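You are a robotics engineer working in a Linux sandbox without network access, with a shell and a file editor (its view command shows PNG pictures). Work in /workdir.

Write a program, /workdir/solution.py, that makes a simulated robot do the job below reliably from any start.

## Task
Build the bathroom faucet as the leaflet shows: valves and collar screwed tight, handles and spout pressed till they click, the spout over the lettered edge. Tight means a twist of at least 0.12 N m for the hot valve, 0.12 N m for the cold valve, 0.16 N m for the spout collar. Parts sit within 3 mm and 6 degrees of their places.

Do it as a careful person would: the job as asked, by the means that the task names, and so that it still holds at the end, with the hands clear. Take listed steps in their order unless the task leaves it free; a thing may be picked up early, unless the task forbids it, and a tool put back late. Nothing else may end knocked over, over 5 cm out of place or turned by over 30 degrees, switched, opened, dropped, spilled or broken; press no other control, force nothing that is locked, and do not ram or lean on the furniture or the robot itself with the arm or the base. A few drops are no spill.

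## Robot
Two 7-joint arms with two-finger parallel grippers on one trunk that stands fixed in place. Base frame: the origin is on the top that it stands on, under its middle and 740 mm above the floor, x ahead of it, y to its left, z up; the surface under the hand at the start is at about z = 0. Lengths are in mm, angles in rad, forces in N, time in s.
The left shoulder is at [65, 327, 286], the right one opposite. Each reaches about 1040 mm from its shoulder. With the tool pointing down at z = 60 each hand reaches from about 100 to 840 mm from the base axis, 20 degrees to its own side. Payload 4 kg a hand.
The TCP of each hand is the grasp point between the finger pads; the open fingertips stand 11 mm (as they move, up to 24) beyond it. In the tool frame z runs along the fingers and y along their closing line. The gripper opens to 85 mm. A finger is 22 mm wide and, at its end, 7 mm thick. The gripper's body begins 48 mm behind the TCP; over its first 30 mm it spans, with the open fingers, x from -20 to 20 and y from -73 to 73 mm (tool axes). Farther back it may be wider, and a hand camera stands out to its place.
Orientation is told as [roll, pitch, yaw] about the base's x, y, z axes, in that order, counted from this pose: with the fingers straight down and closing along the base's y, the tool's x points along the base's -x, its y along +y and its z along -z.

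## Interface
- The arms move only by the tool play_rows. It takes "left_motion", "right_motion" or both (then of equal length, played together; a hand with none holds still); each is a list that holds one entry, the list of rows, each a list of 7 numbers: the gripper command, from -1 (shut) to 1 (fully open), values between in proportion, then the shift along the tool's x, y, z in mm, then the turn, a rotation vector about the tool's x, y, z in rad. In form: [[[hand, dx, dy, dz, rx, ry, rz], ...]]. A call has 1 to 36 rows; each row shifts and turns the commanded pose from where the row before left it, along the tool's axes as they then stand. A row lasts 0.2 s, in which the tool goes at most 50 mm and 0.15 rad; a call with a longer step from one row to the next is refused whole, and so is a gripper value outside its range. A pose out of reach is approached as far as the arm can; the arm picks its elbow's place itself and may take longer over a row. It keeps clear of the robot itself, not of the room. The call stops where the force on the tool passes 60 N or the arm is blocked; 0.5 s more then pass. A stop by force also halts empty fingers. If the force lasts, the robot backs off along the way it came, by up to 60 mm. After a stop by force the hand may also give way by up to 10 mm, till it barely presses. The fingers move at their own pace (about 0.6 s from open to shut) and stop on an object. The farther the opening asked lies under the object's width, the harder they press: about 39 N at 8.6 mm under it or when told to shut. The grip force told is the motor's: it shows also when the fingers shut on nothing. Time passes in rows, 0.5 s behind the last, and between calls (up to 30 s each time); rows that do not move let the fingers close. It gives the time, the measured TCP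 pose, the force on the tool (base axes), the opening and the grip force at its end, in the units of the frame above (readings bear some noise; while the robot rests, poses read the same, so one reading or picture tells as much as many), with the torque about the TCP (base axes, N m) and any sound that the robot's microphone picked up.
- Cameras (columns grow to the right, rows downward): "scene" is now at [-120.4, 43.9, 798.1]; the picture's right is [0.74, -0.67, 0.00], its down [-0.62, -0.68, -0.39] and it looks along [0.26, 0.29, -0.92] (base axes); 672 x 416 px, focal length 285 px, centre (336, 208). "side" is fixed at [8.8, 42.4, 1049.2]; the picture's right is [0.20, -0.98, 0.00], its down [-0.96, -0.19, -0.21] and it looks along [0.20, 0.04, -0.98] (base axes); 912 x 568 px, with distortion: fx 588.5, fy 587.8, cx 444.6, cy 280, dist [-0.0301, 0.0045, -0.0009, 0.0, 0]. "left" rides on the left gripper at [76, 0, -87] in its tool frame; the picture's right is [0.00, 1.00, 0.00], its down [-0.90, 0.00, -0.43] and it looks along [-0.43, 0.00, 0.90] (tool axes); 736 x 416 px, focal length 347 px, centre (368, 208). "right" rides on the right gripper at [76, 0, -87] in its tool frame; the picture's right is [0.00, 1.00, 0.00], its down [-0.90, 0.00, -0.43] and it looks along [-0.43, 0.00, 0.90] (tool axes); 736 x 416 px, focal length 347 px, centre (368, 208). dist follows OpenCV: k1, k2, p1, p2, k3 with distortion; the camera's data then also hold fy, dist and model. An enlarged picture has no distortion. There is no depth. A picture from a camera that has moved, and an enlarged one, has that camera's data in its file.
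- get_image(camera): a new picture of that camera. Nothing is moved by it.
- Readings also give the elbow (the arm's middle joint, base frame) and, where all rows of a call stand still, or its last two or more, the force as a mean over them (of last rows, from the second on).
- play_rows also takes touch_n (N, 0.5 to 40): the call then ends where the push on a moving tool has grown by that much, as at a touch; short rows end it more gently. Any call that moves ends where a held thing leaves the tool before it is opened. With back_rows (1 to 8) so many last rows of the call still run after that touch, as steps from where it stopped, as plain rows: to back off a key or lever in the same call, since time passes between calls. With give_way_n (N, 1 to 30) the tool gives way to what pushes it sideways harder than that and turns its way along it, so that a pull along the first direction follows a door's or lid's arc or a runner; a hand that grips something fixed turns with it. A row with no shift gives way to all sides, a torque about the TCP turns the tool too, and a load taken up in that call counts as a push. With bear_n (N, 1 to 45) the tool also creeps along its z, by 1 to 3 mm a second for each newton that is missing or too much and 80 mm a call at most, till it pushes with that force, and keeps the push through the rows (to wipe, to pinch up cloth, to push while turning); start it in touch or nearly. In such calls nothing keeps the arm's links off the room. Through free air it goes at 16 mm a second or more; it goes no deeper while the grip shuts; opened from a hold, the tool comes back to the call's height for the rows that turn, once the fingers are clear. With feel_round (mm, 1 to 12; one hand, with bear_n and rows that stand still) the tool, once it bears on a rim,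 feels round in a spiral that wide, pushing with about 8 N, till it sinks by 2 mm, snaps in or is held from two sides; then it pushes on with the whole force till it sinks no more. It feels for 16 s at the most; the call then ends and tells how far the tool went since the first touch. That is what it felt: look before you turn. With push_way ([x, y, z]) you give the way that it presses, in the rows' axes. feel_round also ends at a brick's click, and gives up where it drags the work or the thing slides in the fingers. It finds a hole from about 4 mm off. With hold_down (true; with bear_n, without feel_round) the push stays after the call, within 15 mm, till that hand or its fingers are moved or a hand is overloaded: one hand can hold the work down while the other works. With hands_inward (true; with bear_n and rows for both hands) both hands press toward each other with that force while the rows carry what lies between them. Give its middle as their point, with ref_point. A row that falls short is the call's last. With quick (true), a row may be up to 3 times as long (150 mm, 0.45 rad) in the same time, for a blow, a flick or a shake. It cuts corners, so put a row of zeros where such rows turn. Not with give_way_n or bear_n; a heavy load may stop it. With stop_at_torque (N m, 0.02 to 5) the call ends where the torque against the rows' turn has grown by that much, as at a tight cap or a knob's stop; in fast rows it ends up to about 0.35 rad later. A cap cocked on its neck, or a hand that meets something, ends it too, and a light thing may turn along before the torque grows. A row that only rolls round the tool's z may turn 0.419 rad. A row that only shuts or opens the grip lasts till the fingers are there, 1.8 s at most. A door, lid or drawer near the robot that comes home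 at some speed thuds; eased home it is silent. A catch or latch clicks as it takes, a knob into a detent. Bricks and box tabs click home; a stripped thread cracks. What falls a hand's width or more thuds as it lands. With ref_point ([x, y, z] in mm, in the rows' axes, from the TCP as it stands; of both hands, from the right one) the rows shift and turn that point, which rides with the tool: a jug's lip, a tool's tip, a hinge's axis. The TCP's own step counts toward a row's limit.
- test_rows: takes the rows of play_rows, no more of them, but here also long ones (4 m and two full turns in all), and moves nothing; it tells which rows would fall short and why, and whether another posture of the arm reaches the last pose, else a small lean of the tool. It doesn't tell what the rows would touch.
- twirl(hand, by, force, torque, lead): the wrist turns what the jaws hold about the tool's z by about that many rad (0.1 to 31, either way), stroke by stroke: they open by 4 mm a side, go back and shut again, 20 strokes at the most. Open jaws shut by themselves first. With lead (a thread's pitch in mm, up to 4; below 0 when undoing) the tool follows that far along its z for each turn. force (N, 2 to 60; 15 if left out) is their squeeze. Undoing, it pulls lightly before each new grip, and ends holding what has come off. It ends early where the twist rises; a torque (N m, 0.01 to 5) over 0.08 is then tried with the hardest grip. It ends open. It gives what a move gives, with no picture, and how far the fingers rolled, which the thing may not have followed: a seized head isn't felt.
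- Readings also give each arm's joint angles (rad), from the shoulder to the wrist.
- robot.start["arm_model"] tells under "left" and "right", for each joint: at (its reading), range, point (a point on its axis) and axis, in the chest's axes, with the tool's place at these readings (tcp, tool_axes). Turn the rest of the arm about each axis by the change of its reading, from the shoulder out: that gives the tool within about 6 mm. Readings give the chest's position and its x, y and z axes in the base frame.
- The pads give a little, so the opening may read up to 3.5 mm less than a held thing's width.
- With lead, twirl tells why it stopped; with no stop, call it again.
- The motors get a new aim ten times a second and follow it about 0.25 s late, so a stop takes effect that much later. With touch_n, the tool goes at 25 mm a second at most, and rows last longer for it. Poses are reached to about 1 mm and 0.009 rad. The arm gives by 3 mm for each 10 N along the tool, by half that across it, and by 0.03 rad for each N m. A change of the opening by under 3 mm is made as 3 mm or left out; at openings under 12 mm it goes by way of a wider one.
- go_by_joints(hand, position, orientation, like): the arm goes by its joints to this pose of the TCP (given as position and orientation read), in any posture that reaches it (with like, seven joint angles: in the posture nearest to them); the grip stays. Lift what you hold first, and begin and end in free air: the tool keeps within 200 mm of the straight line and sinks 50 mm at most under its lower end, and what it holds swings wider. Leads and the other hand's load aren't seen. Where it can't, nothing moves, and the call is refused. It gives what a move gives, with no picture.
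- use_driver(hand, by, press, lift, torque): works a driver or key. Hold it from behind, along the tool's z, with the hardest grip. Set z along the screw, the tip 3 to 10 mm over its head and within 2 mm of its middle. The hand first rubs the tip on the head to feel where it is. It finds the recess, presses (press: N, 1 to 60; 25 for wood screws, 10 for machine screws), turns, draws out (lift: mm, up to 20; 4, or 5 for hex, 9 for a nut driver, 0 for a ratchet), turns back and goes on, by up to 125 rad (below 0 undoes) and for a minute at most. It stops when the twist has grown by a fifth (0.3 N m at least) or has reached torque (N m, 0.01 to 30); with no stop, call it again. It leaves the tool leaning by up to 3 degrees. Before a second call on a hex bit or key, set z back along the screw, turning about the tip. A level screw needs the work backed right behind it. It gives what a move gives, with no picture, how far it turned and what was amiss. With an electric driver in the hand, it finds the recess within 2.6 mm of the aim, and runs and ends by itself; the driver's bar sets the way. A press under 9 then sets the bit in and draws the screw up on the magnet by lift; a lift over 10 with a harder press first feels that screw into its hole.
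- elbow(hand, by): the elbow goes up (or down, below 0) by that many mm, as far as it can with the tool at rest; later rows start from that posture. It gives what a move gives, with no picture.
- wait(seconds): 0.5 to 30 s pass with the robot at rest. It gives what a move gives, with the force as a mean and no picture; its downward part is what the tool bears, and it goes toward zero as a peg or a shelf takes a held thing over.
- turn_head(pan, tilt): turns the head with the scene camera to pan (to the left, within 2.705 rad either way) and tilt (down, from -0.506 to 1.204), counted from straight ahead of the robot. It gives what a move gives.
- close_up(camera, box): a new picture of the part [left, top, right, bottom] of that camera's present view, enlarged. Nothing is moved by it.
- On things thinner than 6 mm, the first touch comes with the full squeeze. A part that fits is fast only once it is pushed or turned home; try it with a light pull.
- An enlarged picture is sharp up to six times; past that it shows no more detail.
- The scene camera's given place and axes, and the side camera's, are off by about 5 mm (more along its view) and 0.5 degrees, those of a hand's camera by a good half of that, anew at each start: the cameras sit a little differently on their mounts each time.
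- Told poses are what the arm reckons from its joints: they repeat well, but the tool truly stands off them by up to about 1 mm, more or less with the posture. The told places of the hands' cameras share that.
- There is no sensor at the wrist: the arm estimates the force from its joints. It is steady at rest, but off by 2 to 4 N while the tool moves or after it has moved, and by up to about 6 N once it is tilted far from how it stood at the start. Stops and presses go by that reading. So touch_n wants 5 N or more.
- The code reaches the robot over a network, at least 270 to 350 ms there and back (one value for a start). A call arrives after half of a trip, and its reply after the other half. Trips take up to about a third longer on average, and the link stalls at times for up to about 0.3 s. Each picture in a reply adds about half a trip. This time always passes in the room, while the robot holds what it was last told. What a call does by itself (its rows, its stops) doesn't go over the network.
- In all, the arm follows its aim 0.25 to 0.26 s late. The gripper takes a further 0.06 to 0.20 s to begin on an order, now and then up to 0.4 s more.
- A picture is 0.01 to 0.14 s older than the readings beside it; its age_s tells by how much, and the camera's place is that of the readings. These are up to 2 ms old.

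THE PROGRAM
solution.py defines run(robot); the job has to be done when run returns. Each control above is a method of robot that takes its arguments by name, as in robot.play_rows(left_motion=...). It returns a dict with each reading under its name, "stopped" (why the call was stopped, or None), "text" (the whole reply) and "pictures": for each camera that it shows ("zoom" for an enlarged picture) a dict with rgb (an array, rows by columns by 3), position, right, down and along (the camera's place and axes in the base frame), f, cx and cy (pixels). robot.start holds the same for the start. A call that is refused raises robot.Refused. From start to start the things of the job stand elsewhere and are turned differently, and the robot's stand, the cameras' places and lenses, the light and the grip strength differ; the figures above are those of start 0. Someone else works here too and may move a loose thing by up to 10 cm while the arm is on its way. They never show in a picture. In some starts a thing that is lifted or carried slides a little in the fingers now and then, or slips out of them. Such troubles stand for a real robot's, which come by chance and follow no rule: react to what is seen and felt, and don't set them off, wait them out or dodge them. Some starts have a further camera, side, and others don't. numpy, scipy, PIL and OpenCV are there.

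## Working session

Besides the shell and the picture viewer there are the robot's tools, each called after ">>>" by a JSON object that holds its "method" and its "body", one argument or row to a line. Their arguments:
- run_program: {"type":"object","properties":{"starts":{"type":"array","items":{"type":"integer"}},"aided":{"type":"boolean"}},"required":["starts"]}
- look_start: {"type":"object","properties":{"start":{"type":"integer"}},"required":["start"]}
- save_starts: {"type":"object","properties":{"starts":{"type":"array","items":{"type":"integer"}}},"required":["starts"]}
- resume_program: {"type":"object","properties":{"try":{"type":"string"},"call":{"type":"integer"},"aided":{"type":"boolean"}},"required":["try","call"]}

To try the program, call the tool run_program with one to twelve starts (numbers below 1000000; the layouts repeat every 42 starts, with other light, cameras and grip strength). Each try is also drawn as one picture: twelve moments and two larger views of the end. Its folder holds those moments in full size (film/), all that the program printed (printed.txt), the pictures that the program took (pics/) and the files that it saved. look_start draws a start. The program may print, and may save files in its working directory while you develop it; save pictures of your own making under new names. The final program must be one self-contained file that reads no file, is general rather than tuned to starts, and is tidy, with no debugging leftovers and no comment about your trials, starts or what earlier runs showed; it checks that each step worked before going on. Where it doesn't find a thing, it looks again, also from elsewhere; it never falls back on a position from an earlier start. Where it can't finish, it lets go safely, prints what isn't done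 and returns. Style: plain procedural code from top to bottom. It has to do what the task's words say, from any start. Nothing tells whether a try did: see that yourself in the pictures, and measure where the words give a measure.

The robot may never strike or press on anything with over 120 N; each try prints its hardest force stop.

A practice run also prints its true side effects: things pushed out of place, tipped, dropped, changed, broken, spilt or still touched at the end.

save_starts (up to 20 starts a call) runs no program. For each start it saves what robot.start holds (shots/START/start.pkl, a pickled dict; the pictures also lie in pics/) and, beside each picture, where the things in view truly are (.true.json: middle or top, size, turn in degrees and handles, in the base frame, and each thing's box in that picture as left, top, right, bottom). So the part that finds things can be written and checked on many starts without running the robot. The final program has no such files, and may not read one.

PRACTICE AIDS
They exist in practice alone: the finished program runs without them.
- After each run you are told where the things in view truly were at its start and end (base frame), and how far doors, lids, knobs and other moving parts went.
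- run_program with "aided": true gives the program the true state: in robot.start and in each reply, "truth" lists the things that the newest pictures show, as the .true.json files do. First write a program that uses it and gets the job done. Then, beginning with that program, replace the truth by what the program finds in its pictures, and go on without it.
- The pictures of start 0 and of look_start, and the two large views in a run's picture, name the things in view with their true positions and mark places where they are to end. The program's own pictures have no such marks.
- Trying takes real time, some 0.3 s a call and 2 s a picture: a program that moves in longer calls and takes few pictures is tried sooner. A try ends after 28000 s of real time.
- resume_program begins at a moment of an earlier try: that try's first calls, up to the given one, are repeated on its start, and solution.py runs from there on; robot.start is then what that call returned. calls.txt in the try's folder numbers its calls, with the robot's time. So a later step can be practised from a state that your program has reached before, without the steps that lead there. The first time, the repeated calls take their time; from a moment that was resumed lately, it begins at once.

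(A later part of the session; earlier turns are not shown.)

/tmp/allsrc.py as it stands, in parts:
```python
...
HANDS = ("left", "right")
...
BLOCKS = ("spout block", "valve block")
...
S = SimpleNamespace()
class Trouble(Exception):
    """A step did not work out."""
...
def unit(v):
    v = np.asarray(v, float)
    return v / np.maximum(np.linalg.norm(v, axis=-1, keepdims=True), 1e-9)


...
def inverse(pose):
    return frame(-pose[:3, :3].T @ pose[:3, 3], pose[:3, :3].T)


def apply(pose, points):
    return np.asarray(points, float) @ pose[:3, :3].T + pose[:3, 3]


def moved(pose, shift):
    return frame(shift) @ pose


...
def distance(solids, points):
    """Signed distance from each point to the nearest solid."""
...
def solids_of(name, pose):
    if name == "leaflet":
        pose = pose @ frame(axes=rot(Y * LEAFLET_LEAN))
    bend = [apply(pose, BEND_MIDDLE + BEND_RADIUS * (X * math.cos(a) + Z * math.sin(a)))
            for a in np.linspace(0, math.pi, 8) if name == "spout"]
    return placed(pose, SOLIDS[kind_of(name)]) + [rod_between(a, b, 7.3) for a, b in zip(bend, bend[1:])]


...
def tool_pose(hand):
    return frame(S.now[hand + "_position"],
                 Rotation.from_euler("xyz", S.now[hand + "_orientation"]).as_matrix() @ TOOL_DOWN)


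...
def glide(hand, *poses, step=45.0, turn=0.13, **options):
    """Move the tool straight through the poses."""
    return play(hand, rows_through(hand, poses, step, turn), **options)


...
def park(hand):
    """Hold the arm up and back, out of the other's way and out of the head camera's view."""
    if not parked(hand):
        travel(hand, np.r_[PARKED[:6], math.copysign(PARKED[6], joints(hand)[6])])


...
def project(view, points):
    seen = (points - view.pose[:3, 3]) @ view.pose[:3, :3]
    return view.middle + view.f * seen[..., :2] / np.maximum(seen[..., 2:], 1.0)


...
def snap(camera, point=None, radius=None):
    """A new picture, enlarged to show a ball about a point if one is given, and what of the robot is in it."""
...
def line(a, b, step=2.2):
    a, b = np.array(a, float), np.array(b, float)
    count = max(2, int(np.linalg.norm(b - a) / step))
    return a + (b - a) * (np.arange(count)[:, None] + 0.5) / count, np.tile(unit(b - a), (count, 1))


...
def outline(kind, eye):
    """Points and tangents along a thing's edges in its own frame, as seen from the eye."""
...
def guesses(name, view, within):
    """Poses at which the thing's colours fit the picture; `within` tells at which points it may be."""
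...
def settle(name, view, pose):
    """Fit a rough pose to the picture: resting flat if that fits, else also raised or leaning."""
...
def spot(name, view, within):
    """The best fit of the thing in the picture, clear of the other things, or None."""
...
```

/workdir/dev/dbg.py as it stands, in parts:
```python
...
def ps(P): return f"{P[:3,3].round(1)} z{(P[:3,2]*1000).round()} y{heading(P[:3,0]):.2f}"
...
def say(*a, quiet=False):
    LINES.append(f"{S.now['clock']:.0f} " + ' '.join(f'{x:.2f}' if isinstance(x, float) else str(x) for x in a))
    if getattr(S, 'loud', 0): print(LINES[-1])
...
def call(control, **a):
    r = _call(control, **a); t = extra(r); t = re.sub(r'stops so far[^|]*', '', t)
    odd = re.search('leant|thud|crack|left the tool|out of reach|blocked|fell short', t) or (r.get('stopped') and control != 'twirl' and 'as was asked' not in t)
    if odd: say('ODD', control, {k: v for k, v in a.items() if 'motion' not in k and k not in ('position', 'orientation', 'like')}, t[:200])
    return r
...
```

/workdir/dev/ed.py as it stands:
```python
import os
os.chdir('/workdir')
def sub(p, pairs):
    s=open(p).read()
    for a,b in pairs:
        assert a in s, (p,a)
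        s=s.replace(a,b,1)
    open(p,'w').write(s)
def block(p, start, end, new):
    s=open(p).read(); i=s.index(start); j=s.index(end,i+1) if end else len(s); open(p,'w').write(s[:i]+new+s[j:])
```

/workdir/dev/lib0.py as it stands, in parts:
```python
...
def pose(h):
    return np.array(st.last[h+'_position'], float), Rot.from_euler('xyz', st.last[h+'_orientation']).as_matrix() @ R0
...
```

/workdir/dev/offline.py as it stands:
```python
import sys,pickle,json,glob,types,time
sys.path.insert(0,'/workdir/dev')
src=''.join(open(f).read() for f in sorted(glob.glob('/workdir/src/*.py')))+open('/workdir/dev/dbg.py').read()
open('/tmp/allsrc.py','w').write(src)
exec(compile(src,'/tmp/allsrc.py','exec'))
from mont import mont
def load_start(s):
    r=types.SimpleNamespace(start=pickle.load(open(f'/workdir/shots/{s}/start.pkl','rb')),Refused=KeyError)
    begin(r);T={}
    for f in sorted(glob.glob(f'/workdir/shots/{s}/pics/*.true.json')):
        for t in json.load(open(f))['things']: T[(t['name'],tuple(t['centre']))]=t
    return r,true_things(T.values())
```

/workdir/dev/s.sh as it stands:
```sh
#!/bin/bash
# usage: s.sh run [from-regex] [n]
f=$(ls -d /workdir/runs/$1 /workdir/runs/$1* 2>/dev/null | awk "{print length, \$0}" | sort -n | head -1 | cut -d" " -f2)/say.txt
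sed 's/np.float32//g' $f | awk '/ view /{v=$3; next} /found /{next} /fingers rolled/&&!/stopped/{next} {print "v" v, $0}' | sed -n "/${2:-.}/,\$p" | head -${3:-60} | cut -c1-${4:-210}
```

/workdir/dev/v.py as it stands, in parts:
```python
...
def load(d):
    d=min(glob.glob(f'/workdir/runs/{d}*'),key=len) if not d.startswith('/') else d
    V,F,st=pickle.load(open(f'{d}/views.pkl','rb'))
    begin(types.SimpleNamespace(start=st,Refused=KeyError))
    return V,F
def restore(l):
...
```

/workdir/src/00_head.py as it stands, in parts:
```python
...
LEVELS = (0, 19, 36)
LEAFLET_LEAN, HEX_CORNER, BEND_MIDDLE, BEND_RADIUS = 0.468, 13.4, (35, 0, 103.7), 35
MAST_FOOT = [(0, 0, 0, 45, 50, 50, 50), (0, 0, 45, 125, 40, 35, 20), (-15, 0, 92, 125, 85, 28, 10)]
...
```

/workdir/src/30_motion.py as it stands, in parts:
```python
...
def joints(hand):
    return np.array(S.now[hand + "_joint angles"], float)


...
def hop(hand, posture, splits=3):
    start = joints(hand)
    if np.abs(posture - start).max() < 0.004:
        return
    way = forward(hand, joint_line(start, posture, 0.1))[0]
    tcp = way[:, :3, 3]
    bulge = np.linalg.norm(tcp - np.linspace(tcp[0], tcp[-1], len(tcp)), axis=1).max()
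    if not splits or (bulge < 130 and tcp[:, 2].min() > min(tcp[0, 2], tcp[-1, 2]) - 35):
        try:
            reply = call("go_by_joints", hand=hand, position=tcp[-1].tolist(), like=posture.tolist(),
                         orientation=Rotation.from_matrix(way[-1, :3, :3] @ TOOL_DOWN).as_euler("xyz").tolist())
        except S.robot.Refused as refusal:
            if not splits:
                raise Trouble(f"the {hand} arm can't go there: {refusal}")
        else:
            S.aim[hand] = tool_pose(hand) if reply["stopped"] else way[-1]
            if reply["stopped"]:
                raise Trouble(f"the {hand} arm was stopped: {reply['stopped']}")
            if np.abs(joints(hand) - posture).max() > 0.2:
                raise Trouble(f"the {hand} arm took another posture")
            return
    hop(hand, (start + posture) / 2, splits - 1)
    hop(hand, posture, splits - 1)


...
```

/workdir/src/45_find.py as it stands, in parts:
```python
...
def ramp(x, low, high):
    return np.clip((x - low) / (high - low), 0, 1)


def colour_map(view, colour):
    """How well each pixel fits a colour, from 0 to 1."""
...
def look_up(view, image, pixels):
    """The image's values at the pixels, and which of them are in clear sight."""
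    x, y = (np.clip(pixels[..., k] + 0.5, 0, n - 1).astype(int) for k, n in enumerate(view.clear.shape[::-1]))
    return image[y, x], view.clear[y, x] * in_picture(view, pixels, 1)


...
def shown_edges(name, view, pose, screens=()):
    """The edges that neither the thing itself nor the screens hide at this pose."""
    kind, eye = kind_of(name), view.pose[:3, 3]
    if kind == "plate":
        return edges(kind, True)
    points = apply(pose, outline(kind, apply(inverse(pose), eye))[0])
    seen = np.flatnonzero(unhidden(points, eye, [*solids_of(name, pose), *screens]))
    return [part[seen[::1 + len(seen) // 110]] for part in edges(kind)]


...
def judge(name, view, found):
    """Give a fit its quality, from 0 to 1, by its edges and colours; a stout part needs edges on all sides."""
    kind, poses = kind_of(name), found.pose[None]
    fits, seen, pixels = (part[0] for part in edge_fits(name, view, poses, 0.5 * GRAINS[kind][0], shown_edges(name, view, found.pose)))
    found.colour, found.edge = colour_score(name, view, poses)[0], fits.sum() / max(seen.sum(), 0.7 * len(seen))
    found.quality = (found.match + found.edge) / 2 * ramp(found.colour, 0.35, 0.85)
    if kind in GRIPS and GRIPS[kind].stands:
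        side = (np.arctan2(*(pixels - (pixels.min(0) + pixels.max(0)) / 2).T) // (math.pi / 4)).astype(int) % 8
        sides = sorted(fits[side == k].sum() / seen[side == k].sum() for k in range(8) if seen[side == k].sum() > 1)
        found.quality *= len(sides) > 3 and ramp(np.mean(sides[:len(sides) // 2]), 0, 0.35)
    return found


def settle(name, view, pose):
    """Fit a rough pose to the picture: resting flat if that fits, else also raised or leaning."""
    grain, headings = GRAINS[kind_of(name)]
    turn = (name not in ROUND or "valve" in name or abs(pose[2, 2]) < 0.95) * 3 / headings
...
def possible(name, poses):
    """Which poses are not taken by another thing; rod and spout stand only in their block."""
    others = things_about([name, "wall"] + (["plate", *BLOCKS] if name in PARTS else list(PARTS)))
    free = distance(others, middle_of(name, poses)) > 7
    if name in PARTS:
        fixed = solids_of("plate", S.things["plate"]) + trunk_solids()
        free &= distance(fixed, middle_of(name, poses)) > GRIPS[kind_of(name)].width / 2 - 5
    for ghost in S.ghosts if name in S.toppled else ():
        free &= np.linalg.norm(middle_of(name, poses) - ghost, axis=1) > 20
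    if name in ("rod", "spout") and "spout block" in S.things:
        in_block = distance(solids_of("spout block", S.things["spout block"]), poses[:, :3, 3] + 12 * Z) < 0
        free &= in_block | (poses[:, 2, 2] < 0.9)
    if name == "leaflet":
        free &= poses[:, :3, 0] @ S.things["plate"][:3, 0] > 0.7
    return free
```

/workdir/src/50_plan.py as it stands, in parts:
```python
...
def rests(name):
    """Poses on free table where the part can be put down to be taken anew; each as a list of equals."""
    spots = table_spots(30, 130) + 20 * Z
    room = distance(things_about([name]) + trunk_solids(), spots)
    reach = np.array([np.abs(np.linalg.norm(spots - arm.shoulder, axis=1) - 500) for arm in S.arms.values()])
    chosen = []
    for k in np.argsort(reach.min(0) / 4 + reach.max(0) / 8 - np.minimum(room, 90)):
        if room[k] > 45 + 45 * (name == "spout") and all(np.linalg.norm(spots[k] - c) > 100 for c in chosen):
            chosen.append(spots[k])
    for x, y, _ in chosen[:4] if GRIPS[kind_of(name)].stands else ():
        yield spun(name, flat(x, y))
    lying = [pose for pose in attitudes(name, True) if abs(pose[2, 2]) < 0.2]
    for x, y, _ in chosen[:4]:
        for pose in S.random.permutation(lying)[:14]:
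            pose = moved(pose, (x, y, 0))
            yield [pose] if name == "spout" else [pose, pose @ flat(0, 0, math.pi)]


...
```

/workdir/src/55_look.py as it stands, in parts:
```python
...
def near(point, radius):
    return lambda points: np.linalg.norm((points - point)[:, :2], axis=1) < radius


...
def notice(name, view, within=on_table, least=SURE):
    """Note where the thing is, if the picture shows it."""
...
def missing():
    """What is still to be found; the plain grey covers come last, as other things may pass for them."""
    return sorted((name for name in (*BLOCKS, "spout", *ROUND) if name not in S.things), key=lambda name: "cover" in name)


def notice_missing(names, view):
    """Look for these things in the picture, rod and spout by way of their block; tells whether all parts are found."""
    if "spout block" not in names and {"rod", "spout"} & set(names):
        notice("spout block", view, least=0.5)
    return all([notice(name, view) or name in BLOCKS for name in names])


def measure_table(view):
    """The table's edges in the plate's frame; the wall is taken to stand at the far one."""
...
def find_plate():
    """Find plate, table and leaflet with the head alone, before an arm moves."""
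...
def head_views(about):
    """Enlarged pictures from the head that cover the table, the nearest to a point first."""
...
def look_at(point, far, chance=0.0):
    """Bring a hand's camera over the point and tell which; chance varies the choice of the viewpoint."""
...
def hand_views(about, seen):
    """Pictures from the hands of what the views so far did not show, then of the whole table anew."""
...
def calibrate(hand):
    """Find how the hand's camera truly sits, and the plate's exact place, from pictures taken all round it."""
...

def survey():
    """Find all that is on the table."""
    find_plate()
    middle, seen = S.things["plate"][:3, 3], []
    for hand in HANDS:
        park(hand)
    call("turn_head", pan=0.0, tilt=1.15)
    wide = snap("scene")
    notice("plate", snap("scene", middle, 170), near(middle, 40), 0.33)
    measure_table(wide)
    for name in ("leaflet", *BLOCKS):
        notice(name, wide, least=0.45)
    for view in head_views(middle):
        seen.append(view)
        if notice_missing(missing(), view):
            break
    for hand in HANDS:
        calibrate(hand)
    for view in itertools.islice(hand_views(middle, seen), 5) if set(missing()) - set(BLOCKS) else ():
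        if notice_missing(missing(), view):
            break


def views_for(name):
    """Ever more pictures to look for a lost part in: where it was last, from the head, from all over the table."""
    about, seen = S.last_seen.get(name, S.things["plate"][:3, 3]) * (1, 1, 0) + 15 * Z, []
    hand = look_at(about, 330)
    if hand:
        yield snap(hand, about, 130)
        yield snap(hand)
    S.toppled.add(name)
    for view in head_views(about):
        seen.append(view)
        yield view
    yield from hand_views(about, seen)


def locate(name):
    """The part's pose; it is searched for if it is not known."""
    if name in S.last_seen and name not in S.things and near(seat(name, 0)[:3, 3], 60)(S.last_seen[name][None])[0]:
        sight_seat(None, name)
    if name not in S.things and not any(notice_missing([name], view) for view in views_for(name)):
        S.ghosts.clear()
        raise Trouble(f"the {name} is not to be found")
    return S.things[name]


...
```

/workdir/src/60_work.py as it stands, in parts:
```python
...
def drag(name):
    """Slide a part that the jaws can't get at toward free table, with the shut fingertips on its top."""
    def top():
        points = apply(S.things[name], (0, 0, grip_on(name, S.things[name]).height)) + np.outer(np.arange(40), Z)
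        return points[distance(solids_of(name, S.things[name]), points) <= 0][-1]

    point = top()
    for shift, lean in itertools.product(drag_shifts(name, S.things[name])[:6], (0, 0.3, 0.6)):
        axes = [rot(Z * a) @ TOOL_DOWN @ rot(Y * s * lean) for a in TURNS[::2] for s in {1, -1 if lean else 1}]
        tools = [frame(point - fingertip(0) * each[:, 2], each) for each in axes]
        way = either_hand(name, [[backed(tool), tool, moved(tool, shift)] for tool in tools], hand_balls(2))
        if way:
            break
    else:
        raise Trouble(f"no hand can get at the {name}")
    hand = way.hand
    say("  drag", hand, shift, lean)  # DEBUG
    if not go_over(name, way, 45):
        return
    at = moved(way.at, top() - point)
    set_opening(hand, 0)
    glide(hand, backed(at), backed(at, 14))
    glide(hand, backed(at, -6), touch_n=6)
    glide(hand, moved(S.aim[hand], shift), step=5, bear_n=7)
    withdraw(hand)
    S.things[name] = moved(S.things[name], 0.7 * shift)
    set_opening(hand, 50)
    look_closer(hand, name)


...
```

View /workdir/view/a.png

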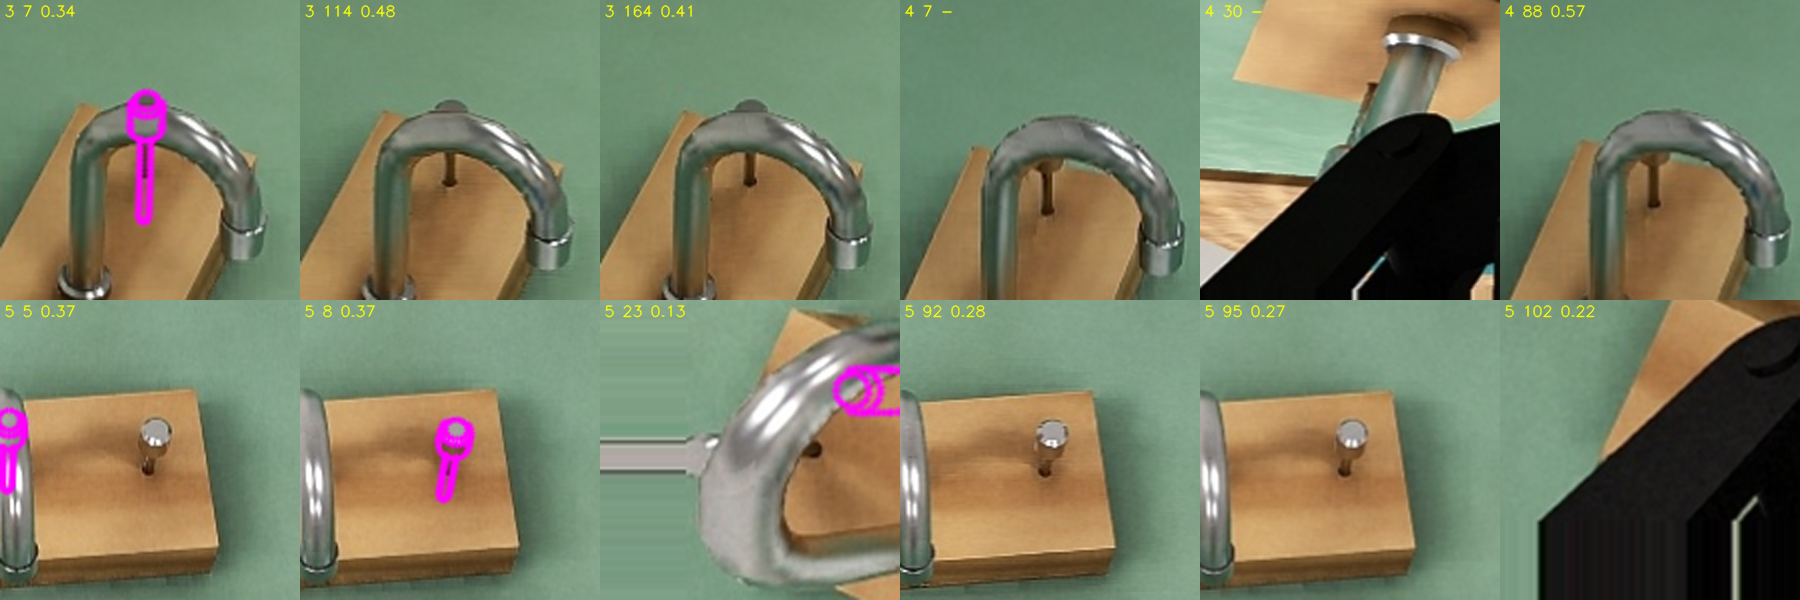

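```bash
cd /workdir/dev; python3 - <<'E'
from ed import *
sub('src/45_find.py',[('''    points = apply(pose, outline(kind, apply(inverse(pose), eye))[0])
''','''    if kind in ("rod", "spout") and pose[2, 2] > 0.9 and "spout block" in S.things:
        screens = [*screens, *solids_of("spout block", S.things["spout block"])]
    points = apply(pose, outline(kind, apply(inverse(pose), eye))[0])
'''),
('''    """Give a fit its quality, from 0 to 1, by its edges and colours; a stout part needs edges on all sides."""
''','''    """Give a fit its quality, from 0 to 1, by its edges and colours.

    A stout part needs edges on all sides, and a lying rod the same ground on both."""
'''),
('''0, 0.35)
    return found
''','''0, 0.35)
    if kind == "rod" and found.pose[2, 2] < 0.9:
        stem, aside = apply(found.pose, line(Z * 5, Z * 50)[0]), 9 * unit(np.cross(found.pose[:3, 2], Z))
        one, two = (look_up(view, colour_map(view, "table"), project(view, stem + s * aside))[0].mean() for s in (1, -1))
        found.quality *= ramp(abs(one - two), 0.7, 0.3)
    return found
''')])
block('src/55_look.py','def views_for','def locate','''def views_for(name):
    """Ever more pictures to look for a lost part in: where it was last, from the head, from all over the table."""
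    about, seen = S.last_seen.get(name, S.things["plate"][:3, 3]) * (1, 1, 0) + 15 * Z, []
    looks = [(about, 330, 0)] * (name in S.last_seen)
    if name in ("rod", "spout") and "spout block" in S.things:
        looks += [(apply(S.things["spout block"], 60 * Z), 290, chance) for chance in (0, 3, 3)]
    for point, far, chance in looks:
        hand = look_at(point, far, chance)
        if hand:
            yield snap(hand, point, 110)
            yield snap(hand)
    S.toppled.add(name)
    for view in head_views(about):
        seen.append(view)
        yield view
    yield from hand_views(about, seen)


''')
sub('src/55_look.py',[('''    for view in itertools.islice(hand_views(middle, seen), 5) if set(missing()) - set(BLOCKS) else ():
''','''    if missing()[:1] in (["spout"], ["rod"]):
        locate(missing()[0])
    for view in itertools.islice(hand_views(middle, seen), 5) if set(missing()) - set(BLOCKS) else ():
''')])
sub('src/30_motion.py',[('''                raise Trouble(f"the {hand} arm took another posture")''','''                say("  POSTURE from", start, "like", posture, "got", joints(hand), splits)  # DEBUG
                raise Trouble(f"the {hand} arm took another posture")''')])
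E
cd ..; grep -B3 -A3 "another" runs/024_start3/say.txt | cut -c1-150; awk '$2>225 && $2<245 || $2>566 && $2<584' runs/024_start3/calls.txt; grep -n "def go_by_joints" -r /workdir/runs/024_start3/ | head -2; python3 - <<'E'
import pickle,numpy as np
np.set_printoptions(precision=2,suppress=True)
V,F,st=pickle.load(open('/workdir/runs/024_start3/views.pkl','rb'))
print(np.array(st['arm_model']['left']['range']).T)
for k in (29,30,31,32,40,41): print(k,V[k]['clock'],V[k]['q'])
N=pickle.load(open('/workdir/runs/024_start3/notes.pkl','rb'))
for n in N: print(n['clock'],n['q'],n['goal'])
E
```

```text
208    view 31 left
208      found hot valve 0.69 [ 270. -175.   11.]
208   seen [ 270.8 -154.7   11.1] z[  -29. -1000.     0.] y-1.60 off [1.85 0.01]
240 TROUBLE hot valve the left arm took another posture
273 ODD play_rows {'touch_n': 6} stopped in row 1 (left hand): the force on the tool changed by as much as was asked; the commanded pose now lies on t
275 hot valve [-100.6   71.5   10.7] z[-705.  709.   -1.] y-2.84 ('left', -0.79, True)
290    view 32 left
--
548   seen [ 78.9 128.8  12.3] z[-529. -848.    0.] y-2.13 off [5.27 0.02]
564 ODD play_rows {'touch_n': 6} stopped in row 1 (right hand): the force on the tool changed by as much as was asked; the commanded pose now lies on 
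566 cold valve [-101.2   99.8   12.3] z[-707. -707.    0.] y-2.36 ('right', 0.92, True)
580 TROUBLE cold valve the right arm took another posture
580 cold valve [-101.2   99.8   12.3] z[-707. -707.    0.] y-2.36 ('right', 0.92, True)
590    view 41 right
590    view 42 right
78 233.2 s go_by_joints
79 235.6 s go_by_joints
80 240.2 s go_by_joints
171 566.1 s play_rows
172 567.8 s play_rows
173 572.2 s go_by_joints
174 574.8 s go_by_joints
175 580.4 s go_by_joints
176 581.9 s play_rows
[[-3.05 -2.2  -3.05  0.03 -3.05 -2.04 -3.05]
 [ 3.05  2.2   3.05  2.53  3.05  2.04  3.05]]
29 199.3 {'left': array([ 1.03,  1.09, -0.02,  0.59, -0.73,  1.5 ,  1.65]), 'right': array([-0.02, -0.35, -0.  ,  0.89, -0.01,  1.31, -1.56])}
30 207.7 {'left': array([1.24, 0.99, 0.01, 1.  , 0.08, 1.39, 0.35]), 'right': array([-0.02, -0.35, -0.  ,  0.89, -0.01,  1.31, -1.56])}
31 207.7 {'left': array([1.24, 0.99, 0.01, 1.  , 0.08, 1.39, 0.35]), 'right': array([-0.02, -0.35, -0.  ,  0.89, -0.01,  1.31, -1.56])}
32 290.5 {'left': array([ 2.7 ,  0.82, -0.43,  2.11,  0.95,  1.2 ,  0.02]), 'right': array([-0.02, -0.35, -0.  ,  0.89, -0.02,  1.31, -1.56])}
40 547.9 {'left': array([-0.01, -0.35, -0.  ,  0.9 , -0.  ,  1.3 , -1.56]), 'right': array([ 1.44,  0.76, -0.04,  1.52, -0.1 ,  1.09, -0.42])}
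41 589.8 {'left': array([-0.01, -0.35, -0.  ,  0.9 , -0.  ,  1.3 , -1.56]), 'right': array([-0.02, -1.07, -2.35,  1.87,  0.36,  0.65, -2.12])}
300.0 {'left': array([ 2.63,  0.85, -0.39,  2.19,  1.07,  1.11, -0.02]), 'right': array([-0.02, -0.35, -0.  ,  0.89, -0.01,  1.31, -1.56])} [ 1.51  0.82  0.01  1.67  0.74  1.18 -2.5 ]
```

```bash
cd /workdir/dev; python3 - <<'E'
from ed import *
block('src/55_look.py','def survey','def locate','''def near_views(point, far, count):
    """Pictures of a place from the hands, enlarged and whole, from several sides."""
    for k in range(count):
        hand = look_at(point, far, 3 * (k > 0))
        if hand:
            yield snap(hand, point, 110)
            yield snap(hand)


def block_views(names):
    """Pictures of the spout block, if what stands in it is wanted: the spout may hide the rod."""
    if "spout block" in S.things and {"rod", "spout"} & set(names):
        yield from near_views(apply(S.things["spout block"], 60 * Z), 290, 3)


def survey():
    """Find all that is on the table."""
    find_plate()
    middle, seen = S.things["plate"][:3, 3], []
    for hand in HANDS:
        park(hand)
    call("turn_head", pan=0.0, tilt=1.15)
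    wide = snap("scene")
    notice("plate", snap("scene", middle, 170), near(middle, 40), 0.33)
    measure_table(wide)
    for name in ("leaflet", *BLOCKS):
        notice(name, wide, least=0.45)
    for view in head_views(middle):
        seen.append(view)
        if notice_missing(missing(), view):
            break
    for hand in HANDS:
        calibrate(hand)
    for view in block_views(missing()):
        if notice_missing([name for name in missing() if name in ("rod", "spout")], view):
            break
    for view in itertools.islice(hand_views(middle, seen), 5) if set(missing()) - set(BLOCKS) else ():
        if notice_missing(missing(), view):
            break


def views_for(name):
    """Ever more pictures to look for a lost part in: where it was last, from the head, from all over the table."""
    about, seen = S.last_seen.get(name, S.things["plate"][:3, 3]) * (1, 1, 0) + 15 * Z, []
    yield from near_views(about, 330, int(name in S.last_seen))
    yield from block_views([name])
    S.toppled.add(name)
    for view in head_views(about):
        seen.append(view)
        yield view
    yield from hand_views(about, seen)


''')
sub('src/50_plan.py',[("    for k in np.argsort(reach.min(0) / 4 + reach.max(0) / 8 - np.minimum(room, 90)):","    for k in np.argsort(reach.min(0) / 4 + reach.max(0) / 8 - np.minimum(room, 90) - np.minimum(spots[:, 0], 250) / 2):")])
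E
cat > g6.py <<'E'
import sys,time
from v import *
for run,ks in (('024_start3',[7,114,164]),('024_start4',[88,90,92,94,96,99,101,103,105,107]),('024_start5',[5,8,92,95])):
    s=int(run.split('start')[1]); _,T=load_start(s); V,F=load(run)
    for k in ks:
        v=restore(V[k]); S.things.pop('rod',None); f=spot('rod',v,on_table)
        print(s,k,'rod' in S.toppled,f and (round(float(f.quality),2),int(np.linalg.norm((f.pose-T['rod'])[:2,3]))),end='; ')
    print()
E
OMP_NUM_THREADS=1 python3 g6.py; cd ..; dev/s.sh 024_start1 'cold valve .' 30 170 | grep -v "as was asked\|changed by" | head -24
```

```text
3 7 False (0.22, 12); 3 114 True (0.0, 236); 3 164 True (0.44, 213); 
4 88 True (0.31, 333); 4 90 True (0.2, 343); 4 92 True (0.27, 431); 4 94 True (0.0, 312); 4 96 True (0.32, 455); 4 99 True (0.33, 436); 4 101 True (0.49, 328); 4 103 True (0.44, 341); 4 105 True (0.4, 328); 4 107 True (0.43, 274); 
5 5 False (0.37, 68); 5 8 False (0.35, 77); 5 92 True (0.25, 271); 5 95 True (0.27, 121); 
v20 301 cold valve [160.3 311.2  11.8] z[-415. -910.    0.] y-2.00 None
v20 301   drag right [ 31.82 -31.82   0.  ] 0.30
v22 322 ODD play_rows {'bear_n': 7} stops so far: 1, the hardest at 60 N | stopped in row 8 (right hand): the force on the tool passed its limit at 60 N (the readings are
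v24 325 cold valve [166.6 303.1  11.7] z[-513. -858.    0.] y-2.11 None
v24 325   drag right [ 38.97 -22.5    0.  ] 0.30
v28 343 cold valve [174.3 300.9  11.6] z[-499. -866.    0.] y-2.09 ('left', 0.92, False)
v30 364   seen [173.5 300.8  12. ] z[-490. -872.    0.] y-2.08 off [0.68 0.01]
v30 385 cold valve [484.1  66.6  11.5] z[-256. -967.   -2.] y-2.37 ('left', 0.52, True)
v32 404   seen [484.9  67.1  10.5] z[-269. -963.    0.] y-1.84 off [0.76 0.01]
v33 426     track cold valve [0.72 0.69 0.73 0.72 0.67 0.57] 0.81 [-2.17  0.31  2.19] [-0.   -0.05 -0.  ]
v34 426   plate 0.75835705 [ 0.16 -0.69 -0.14]
v34 431   lowered 6.30 [ 1.2 -2.8 -2. ]
v35 433     track cold valve [0.77 0.68 0.77 0.67 0.72 0.74] 0.87 [ 1.22  0.   -1.62] [ 0.   -0.01 -0.  ]
v36 433   plate 0.77792716 [ 0.32 -0.57 -0.02]
v36 438   lowered 4.50 [ 0.1 -2.7 -0.7]
v36 444 ODD play_rows {'bear_n': 8, 'feel_round': 4, 'push_way': [0.8360259786005204, 0.0038407976573776037, 0.5486764177348951]} the left tool went since the first touch
v36 444   felt the left tool went since the first touch: [-0.3, 0.4, 0.1] | stops so far: 1, the hardest at 60 N | stopped in row 2 (left hand): it sank and bears again, 
v37 449     track cold valve [0.36 0.76 0.6  0.75 0.43 0.29] 0.76 [-0.19  0.01  2.63] [ 0.   -0.   -0.53]
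v37 449   seat 0.76 0.52 0.66 [ -0.2 -75.   45.6] z[  -4.   -0. 1000.] y-0.53
v38 459   plate 0.64 [ 0.34 -0.1  -0.29]
v38 459 screw left 8 5.61
v38 606     0.80 35.10 [ 1.1 -0.1 -0.6] 1.40 stops so far: 1, the hardest at 60 N | fingers rolled: 1.396 | strokes: 3 | stopped: the twist at the wrist rose to the torqu
v38 619     0.90 35.10 [-0.1  3.2 -1.3] 0.02 stops so far: 1, the hardest at 60 N | fingers rolled: 0.017 | strokes: 2 | stopped: the twist at the wrist rose to the torqu
v39 620     track cold valve [0.51 0.92 0.82 0.75 0.72 0.55] 0.92 [ 0.42 -0.17 -3.14] [ 0.01 -0.    0.26]
```

```bash
cd /workdir/dev; cat > g7.py <<'E'
from v import *
_,T=load_start(5); V,F=load('024_start5')
for k in (8,92,95):
    v=restore(V[k]); S.things.pop('rod',None); S.things['spout']=V[92]['things']['spout']
    f=spot('rod',v,near(T['rod'][:3,3],25)); print(k,f and (f.quality,f.match,f.edge,f.colour,ps(f.pose)))
    P,sc=guesses('rod',v,near(T['rod'][:3,3],25)); print(len(P), ps(S.things['spout block']), ps(T['spout block']), ps(T['rod']), apply(inverse(T['spout block']),T['rod'][:3,3]),apply(inverse(T['spout block']),T['spout'][:3,3]))
    f=settle('rod',v,T['rod']); print(k,f and (f.quality,f.match,f.edge,f.colour,ps(f.pose)))
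E
python3 g7.py; cd ..; sed -n '/ view 85 /,/ view 125 /p' runs/024_start5/say.txt | grep -v " view " | head -20 | cut -c1-140
```

```text
8 (np.float64(0.40937483517320106), np.float32(0.44461733), np.float64(0.37413233931841755), np.float64(1.0), '[294.7 -85.6   4. ] z[   0.    0. 1000.] y0.00')
32 [291.3 -45.5   0.5] z[   0.    0. 1000.] y0.08 [290. -45.   0.] z[   0.    0. 1000.] y0.09 [293. -84.   4.] z[   0.    0. 1000.] y0.00 [ -0.41 -39.11   4.  ] [-2.06 35.28  5.  ]
8 (np.float64(0.415414102330646), np.float32(0.46132216), np.float64(0.3695060460862341), np.float64(1.0), '[294.7 -85.6   3.9] z[   0.    0. 1000.] y0.00')
92 (np.float64(0.41992474356753606), np.float32(0.46898994), np.float64(0.37085954863752885), np.float64(1.0), '[293.9 -84.1   3.8] z[   0.    0. 1000.] y0.00')
30 [290.3 -43.6   0.2] z[   0.    0. 1000.] y0.09 [290. -45.   0.] z[   0.    0. 1000.] y0.09 [293. -84.   4.] z[   0.    0. 1000.] y0.00 [ -0.41 -39.11   4.  ] [-2.06 35.28  5.  ]
92 (np.float64(0.41183892310548553), np.float32(0.45493606), np.float64(0.3687417888817932), np.float64(1.0), '[293.6 -84.    4.4] z[   0.    0. 1000.] y0.00')
95 (np.float64(0.49436084933731994), np.float32(0.5047365), np.float64(0.4839852155775634), np.float64(1.0), '[293.7 -84.    3.9] z[   0.    0. 1000.] y0.00')
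31 [290.1 -43.8   0.2] z[   0.    0. 1000.] y-3.05 [290. -45.   0.] z[   0.    0. 1000.] y0.09 [293. -84.   4.] z[   0.    0. 1000.] y0.00 [ -0.41 -39.11   4.  ] [-2.06 35.28  5.  ]
95 (np.float64(0.4959817688640074), np.float32(0.50482976), np.float64(0.4871337733618649), np.float64(1.0), '[293.7 -83.9   4. ] z[   0.    0. 1000.] y0.00')
1052   plate 0.16 [-0.51  0.28  0.13]
1058 ODD play_rows {'touch_n': 6} stopped in row 1 (right hand): the force on the tool changed by as much as was asked; the commanded pose n
1058   lowered 0.40 [-2.   2.1  3.1]
1060      found cold handle 0.86 [302. 105.  91.]
1060     track cold handle [0.88 0.88 0.87 0.88 0.68 0.29] 0.88 [-0.08  0.38  0.83] [-0. -0. -0.]
1060   seat 0.88 0.85 1.00 [ -0.1 -74.6  78.3] z[  -0.    2. 1000.] y0.00
1064   plate 0.20 [-0.31  0.46  0.  ]
1069     press 14 [-1.7 -0.2 14. ] [302.0, 104.6, 126.8] 
1072     press 24 [-1.9  0.6 23.1] [302.0, 104.4, 126.7] 
1074     press 34 [-1.8  0.5 34.5] [302.0, 104.2, 125.5] heard: snap
1077      found cold handle 0.83 [302. 105.  91.]
1077     track cold handle [0.81 0.75 0.79 0.7  0.79 0.58] 0.81 [-0.35  0.41  0.15] [ 0. -0.  0.]
1077   seat 0.81 0.85 0.97 [ -0.3 -74.6  77.6] z[  -2.   -0. 1000.] y-0.00
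1089      found spout block 0.96 [290. -44.  20.]
1089      found rod 0.28 [315. 215.  46.]
1089      found spout block 0.31 [272. -47.  20.]
1089      found rod 0.26 [ 27. 383.  11.]
1089      found rod 0.38 [647. 488.   6.]
1089      found spout block 0.96 [290. -44.  20.]
1089      found rod 0.27 [337.  85.  26.]
```

```bash
cd /workdir/dev; python3 - <<'E'
from ed import *
sub('src/45_find.py',[('''        in_block = distance(solids_of("spout block", S.things["spout block"]), poses[:, :3, 3] + 12 * Z) < 0
        free &= in_block | (poses[:, 2, 2] < 0.9)''','''        foot = np.abs(apply(inverse(S.things["spout block"]), poses[:, :3, 3]))
        free &= (np.linalg.norm(foot - BLOCK_HOLE, axis=1) < 18) | (poses[:, 2, 2] < 0.9)''')])
sub('src/00_head.py',[("LEAFLET_LEAN, HEX_CORNER, BEND_MIDDLE, BEND_RADIUS = 0.468, 13.4, (35, 0, 103.7), 35","LEAFLET_LEAN, HEX_CORNER, BEND_MIDDLE, BEND_RADIUS, BLOCK_HOLE = 0.468, 13.4, (35, 0, 103.7), 35, (0, 37, 5)")])
sub('src/55_look.py',[('''    return all([notice(name, view) or name in BLOCKS for name in names])''','''    for name in names:
        if not (name == "rod" and "spout block" in S.things and notice(name, view, near(S.things["spout block"][:3, 3], 60))):
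            notice(name, view)
    return all(name in S.things or name in BLOCKS for name in names)''')])
sub('src/60_work.py',[("    glide(hand, moved(S.aim[hand], shift), step=5, bear_n=7)\n","    glide(hand, moved(tool_pose(hand), shift - 2 * Z), step=5, touch_n=20)\n")])
E
cd ..; dev/build.sh dev/dbg.py
```

```text
(no output)
```

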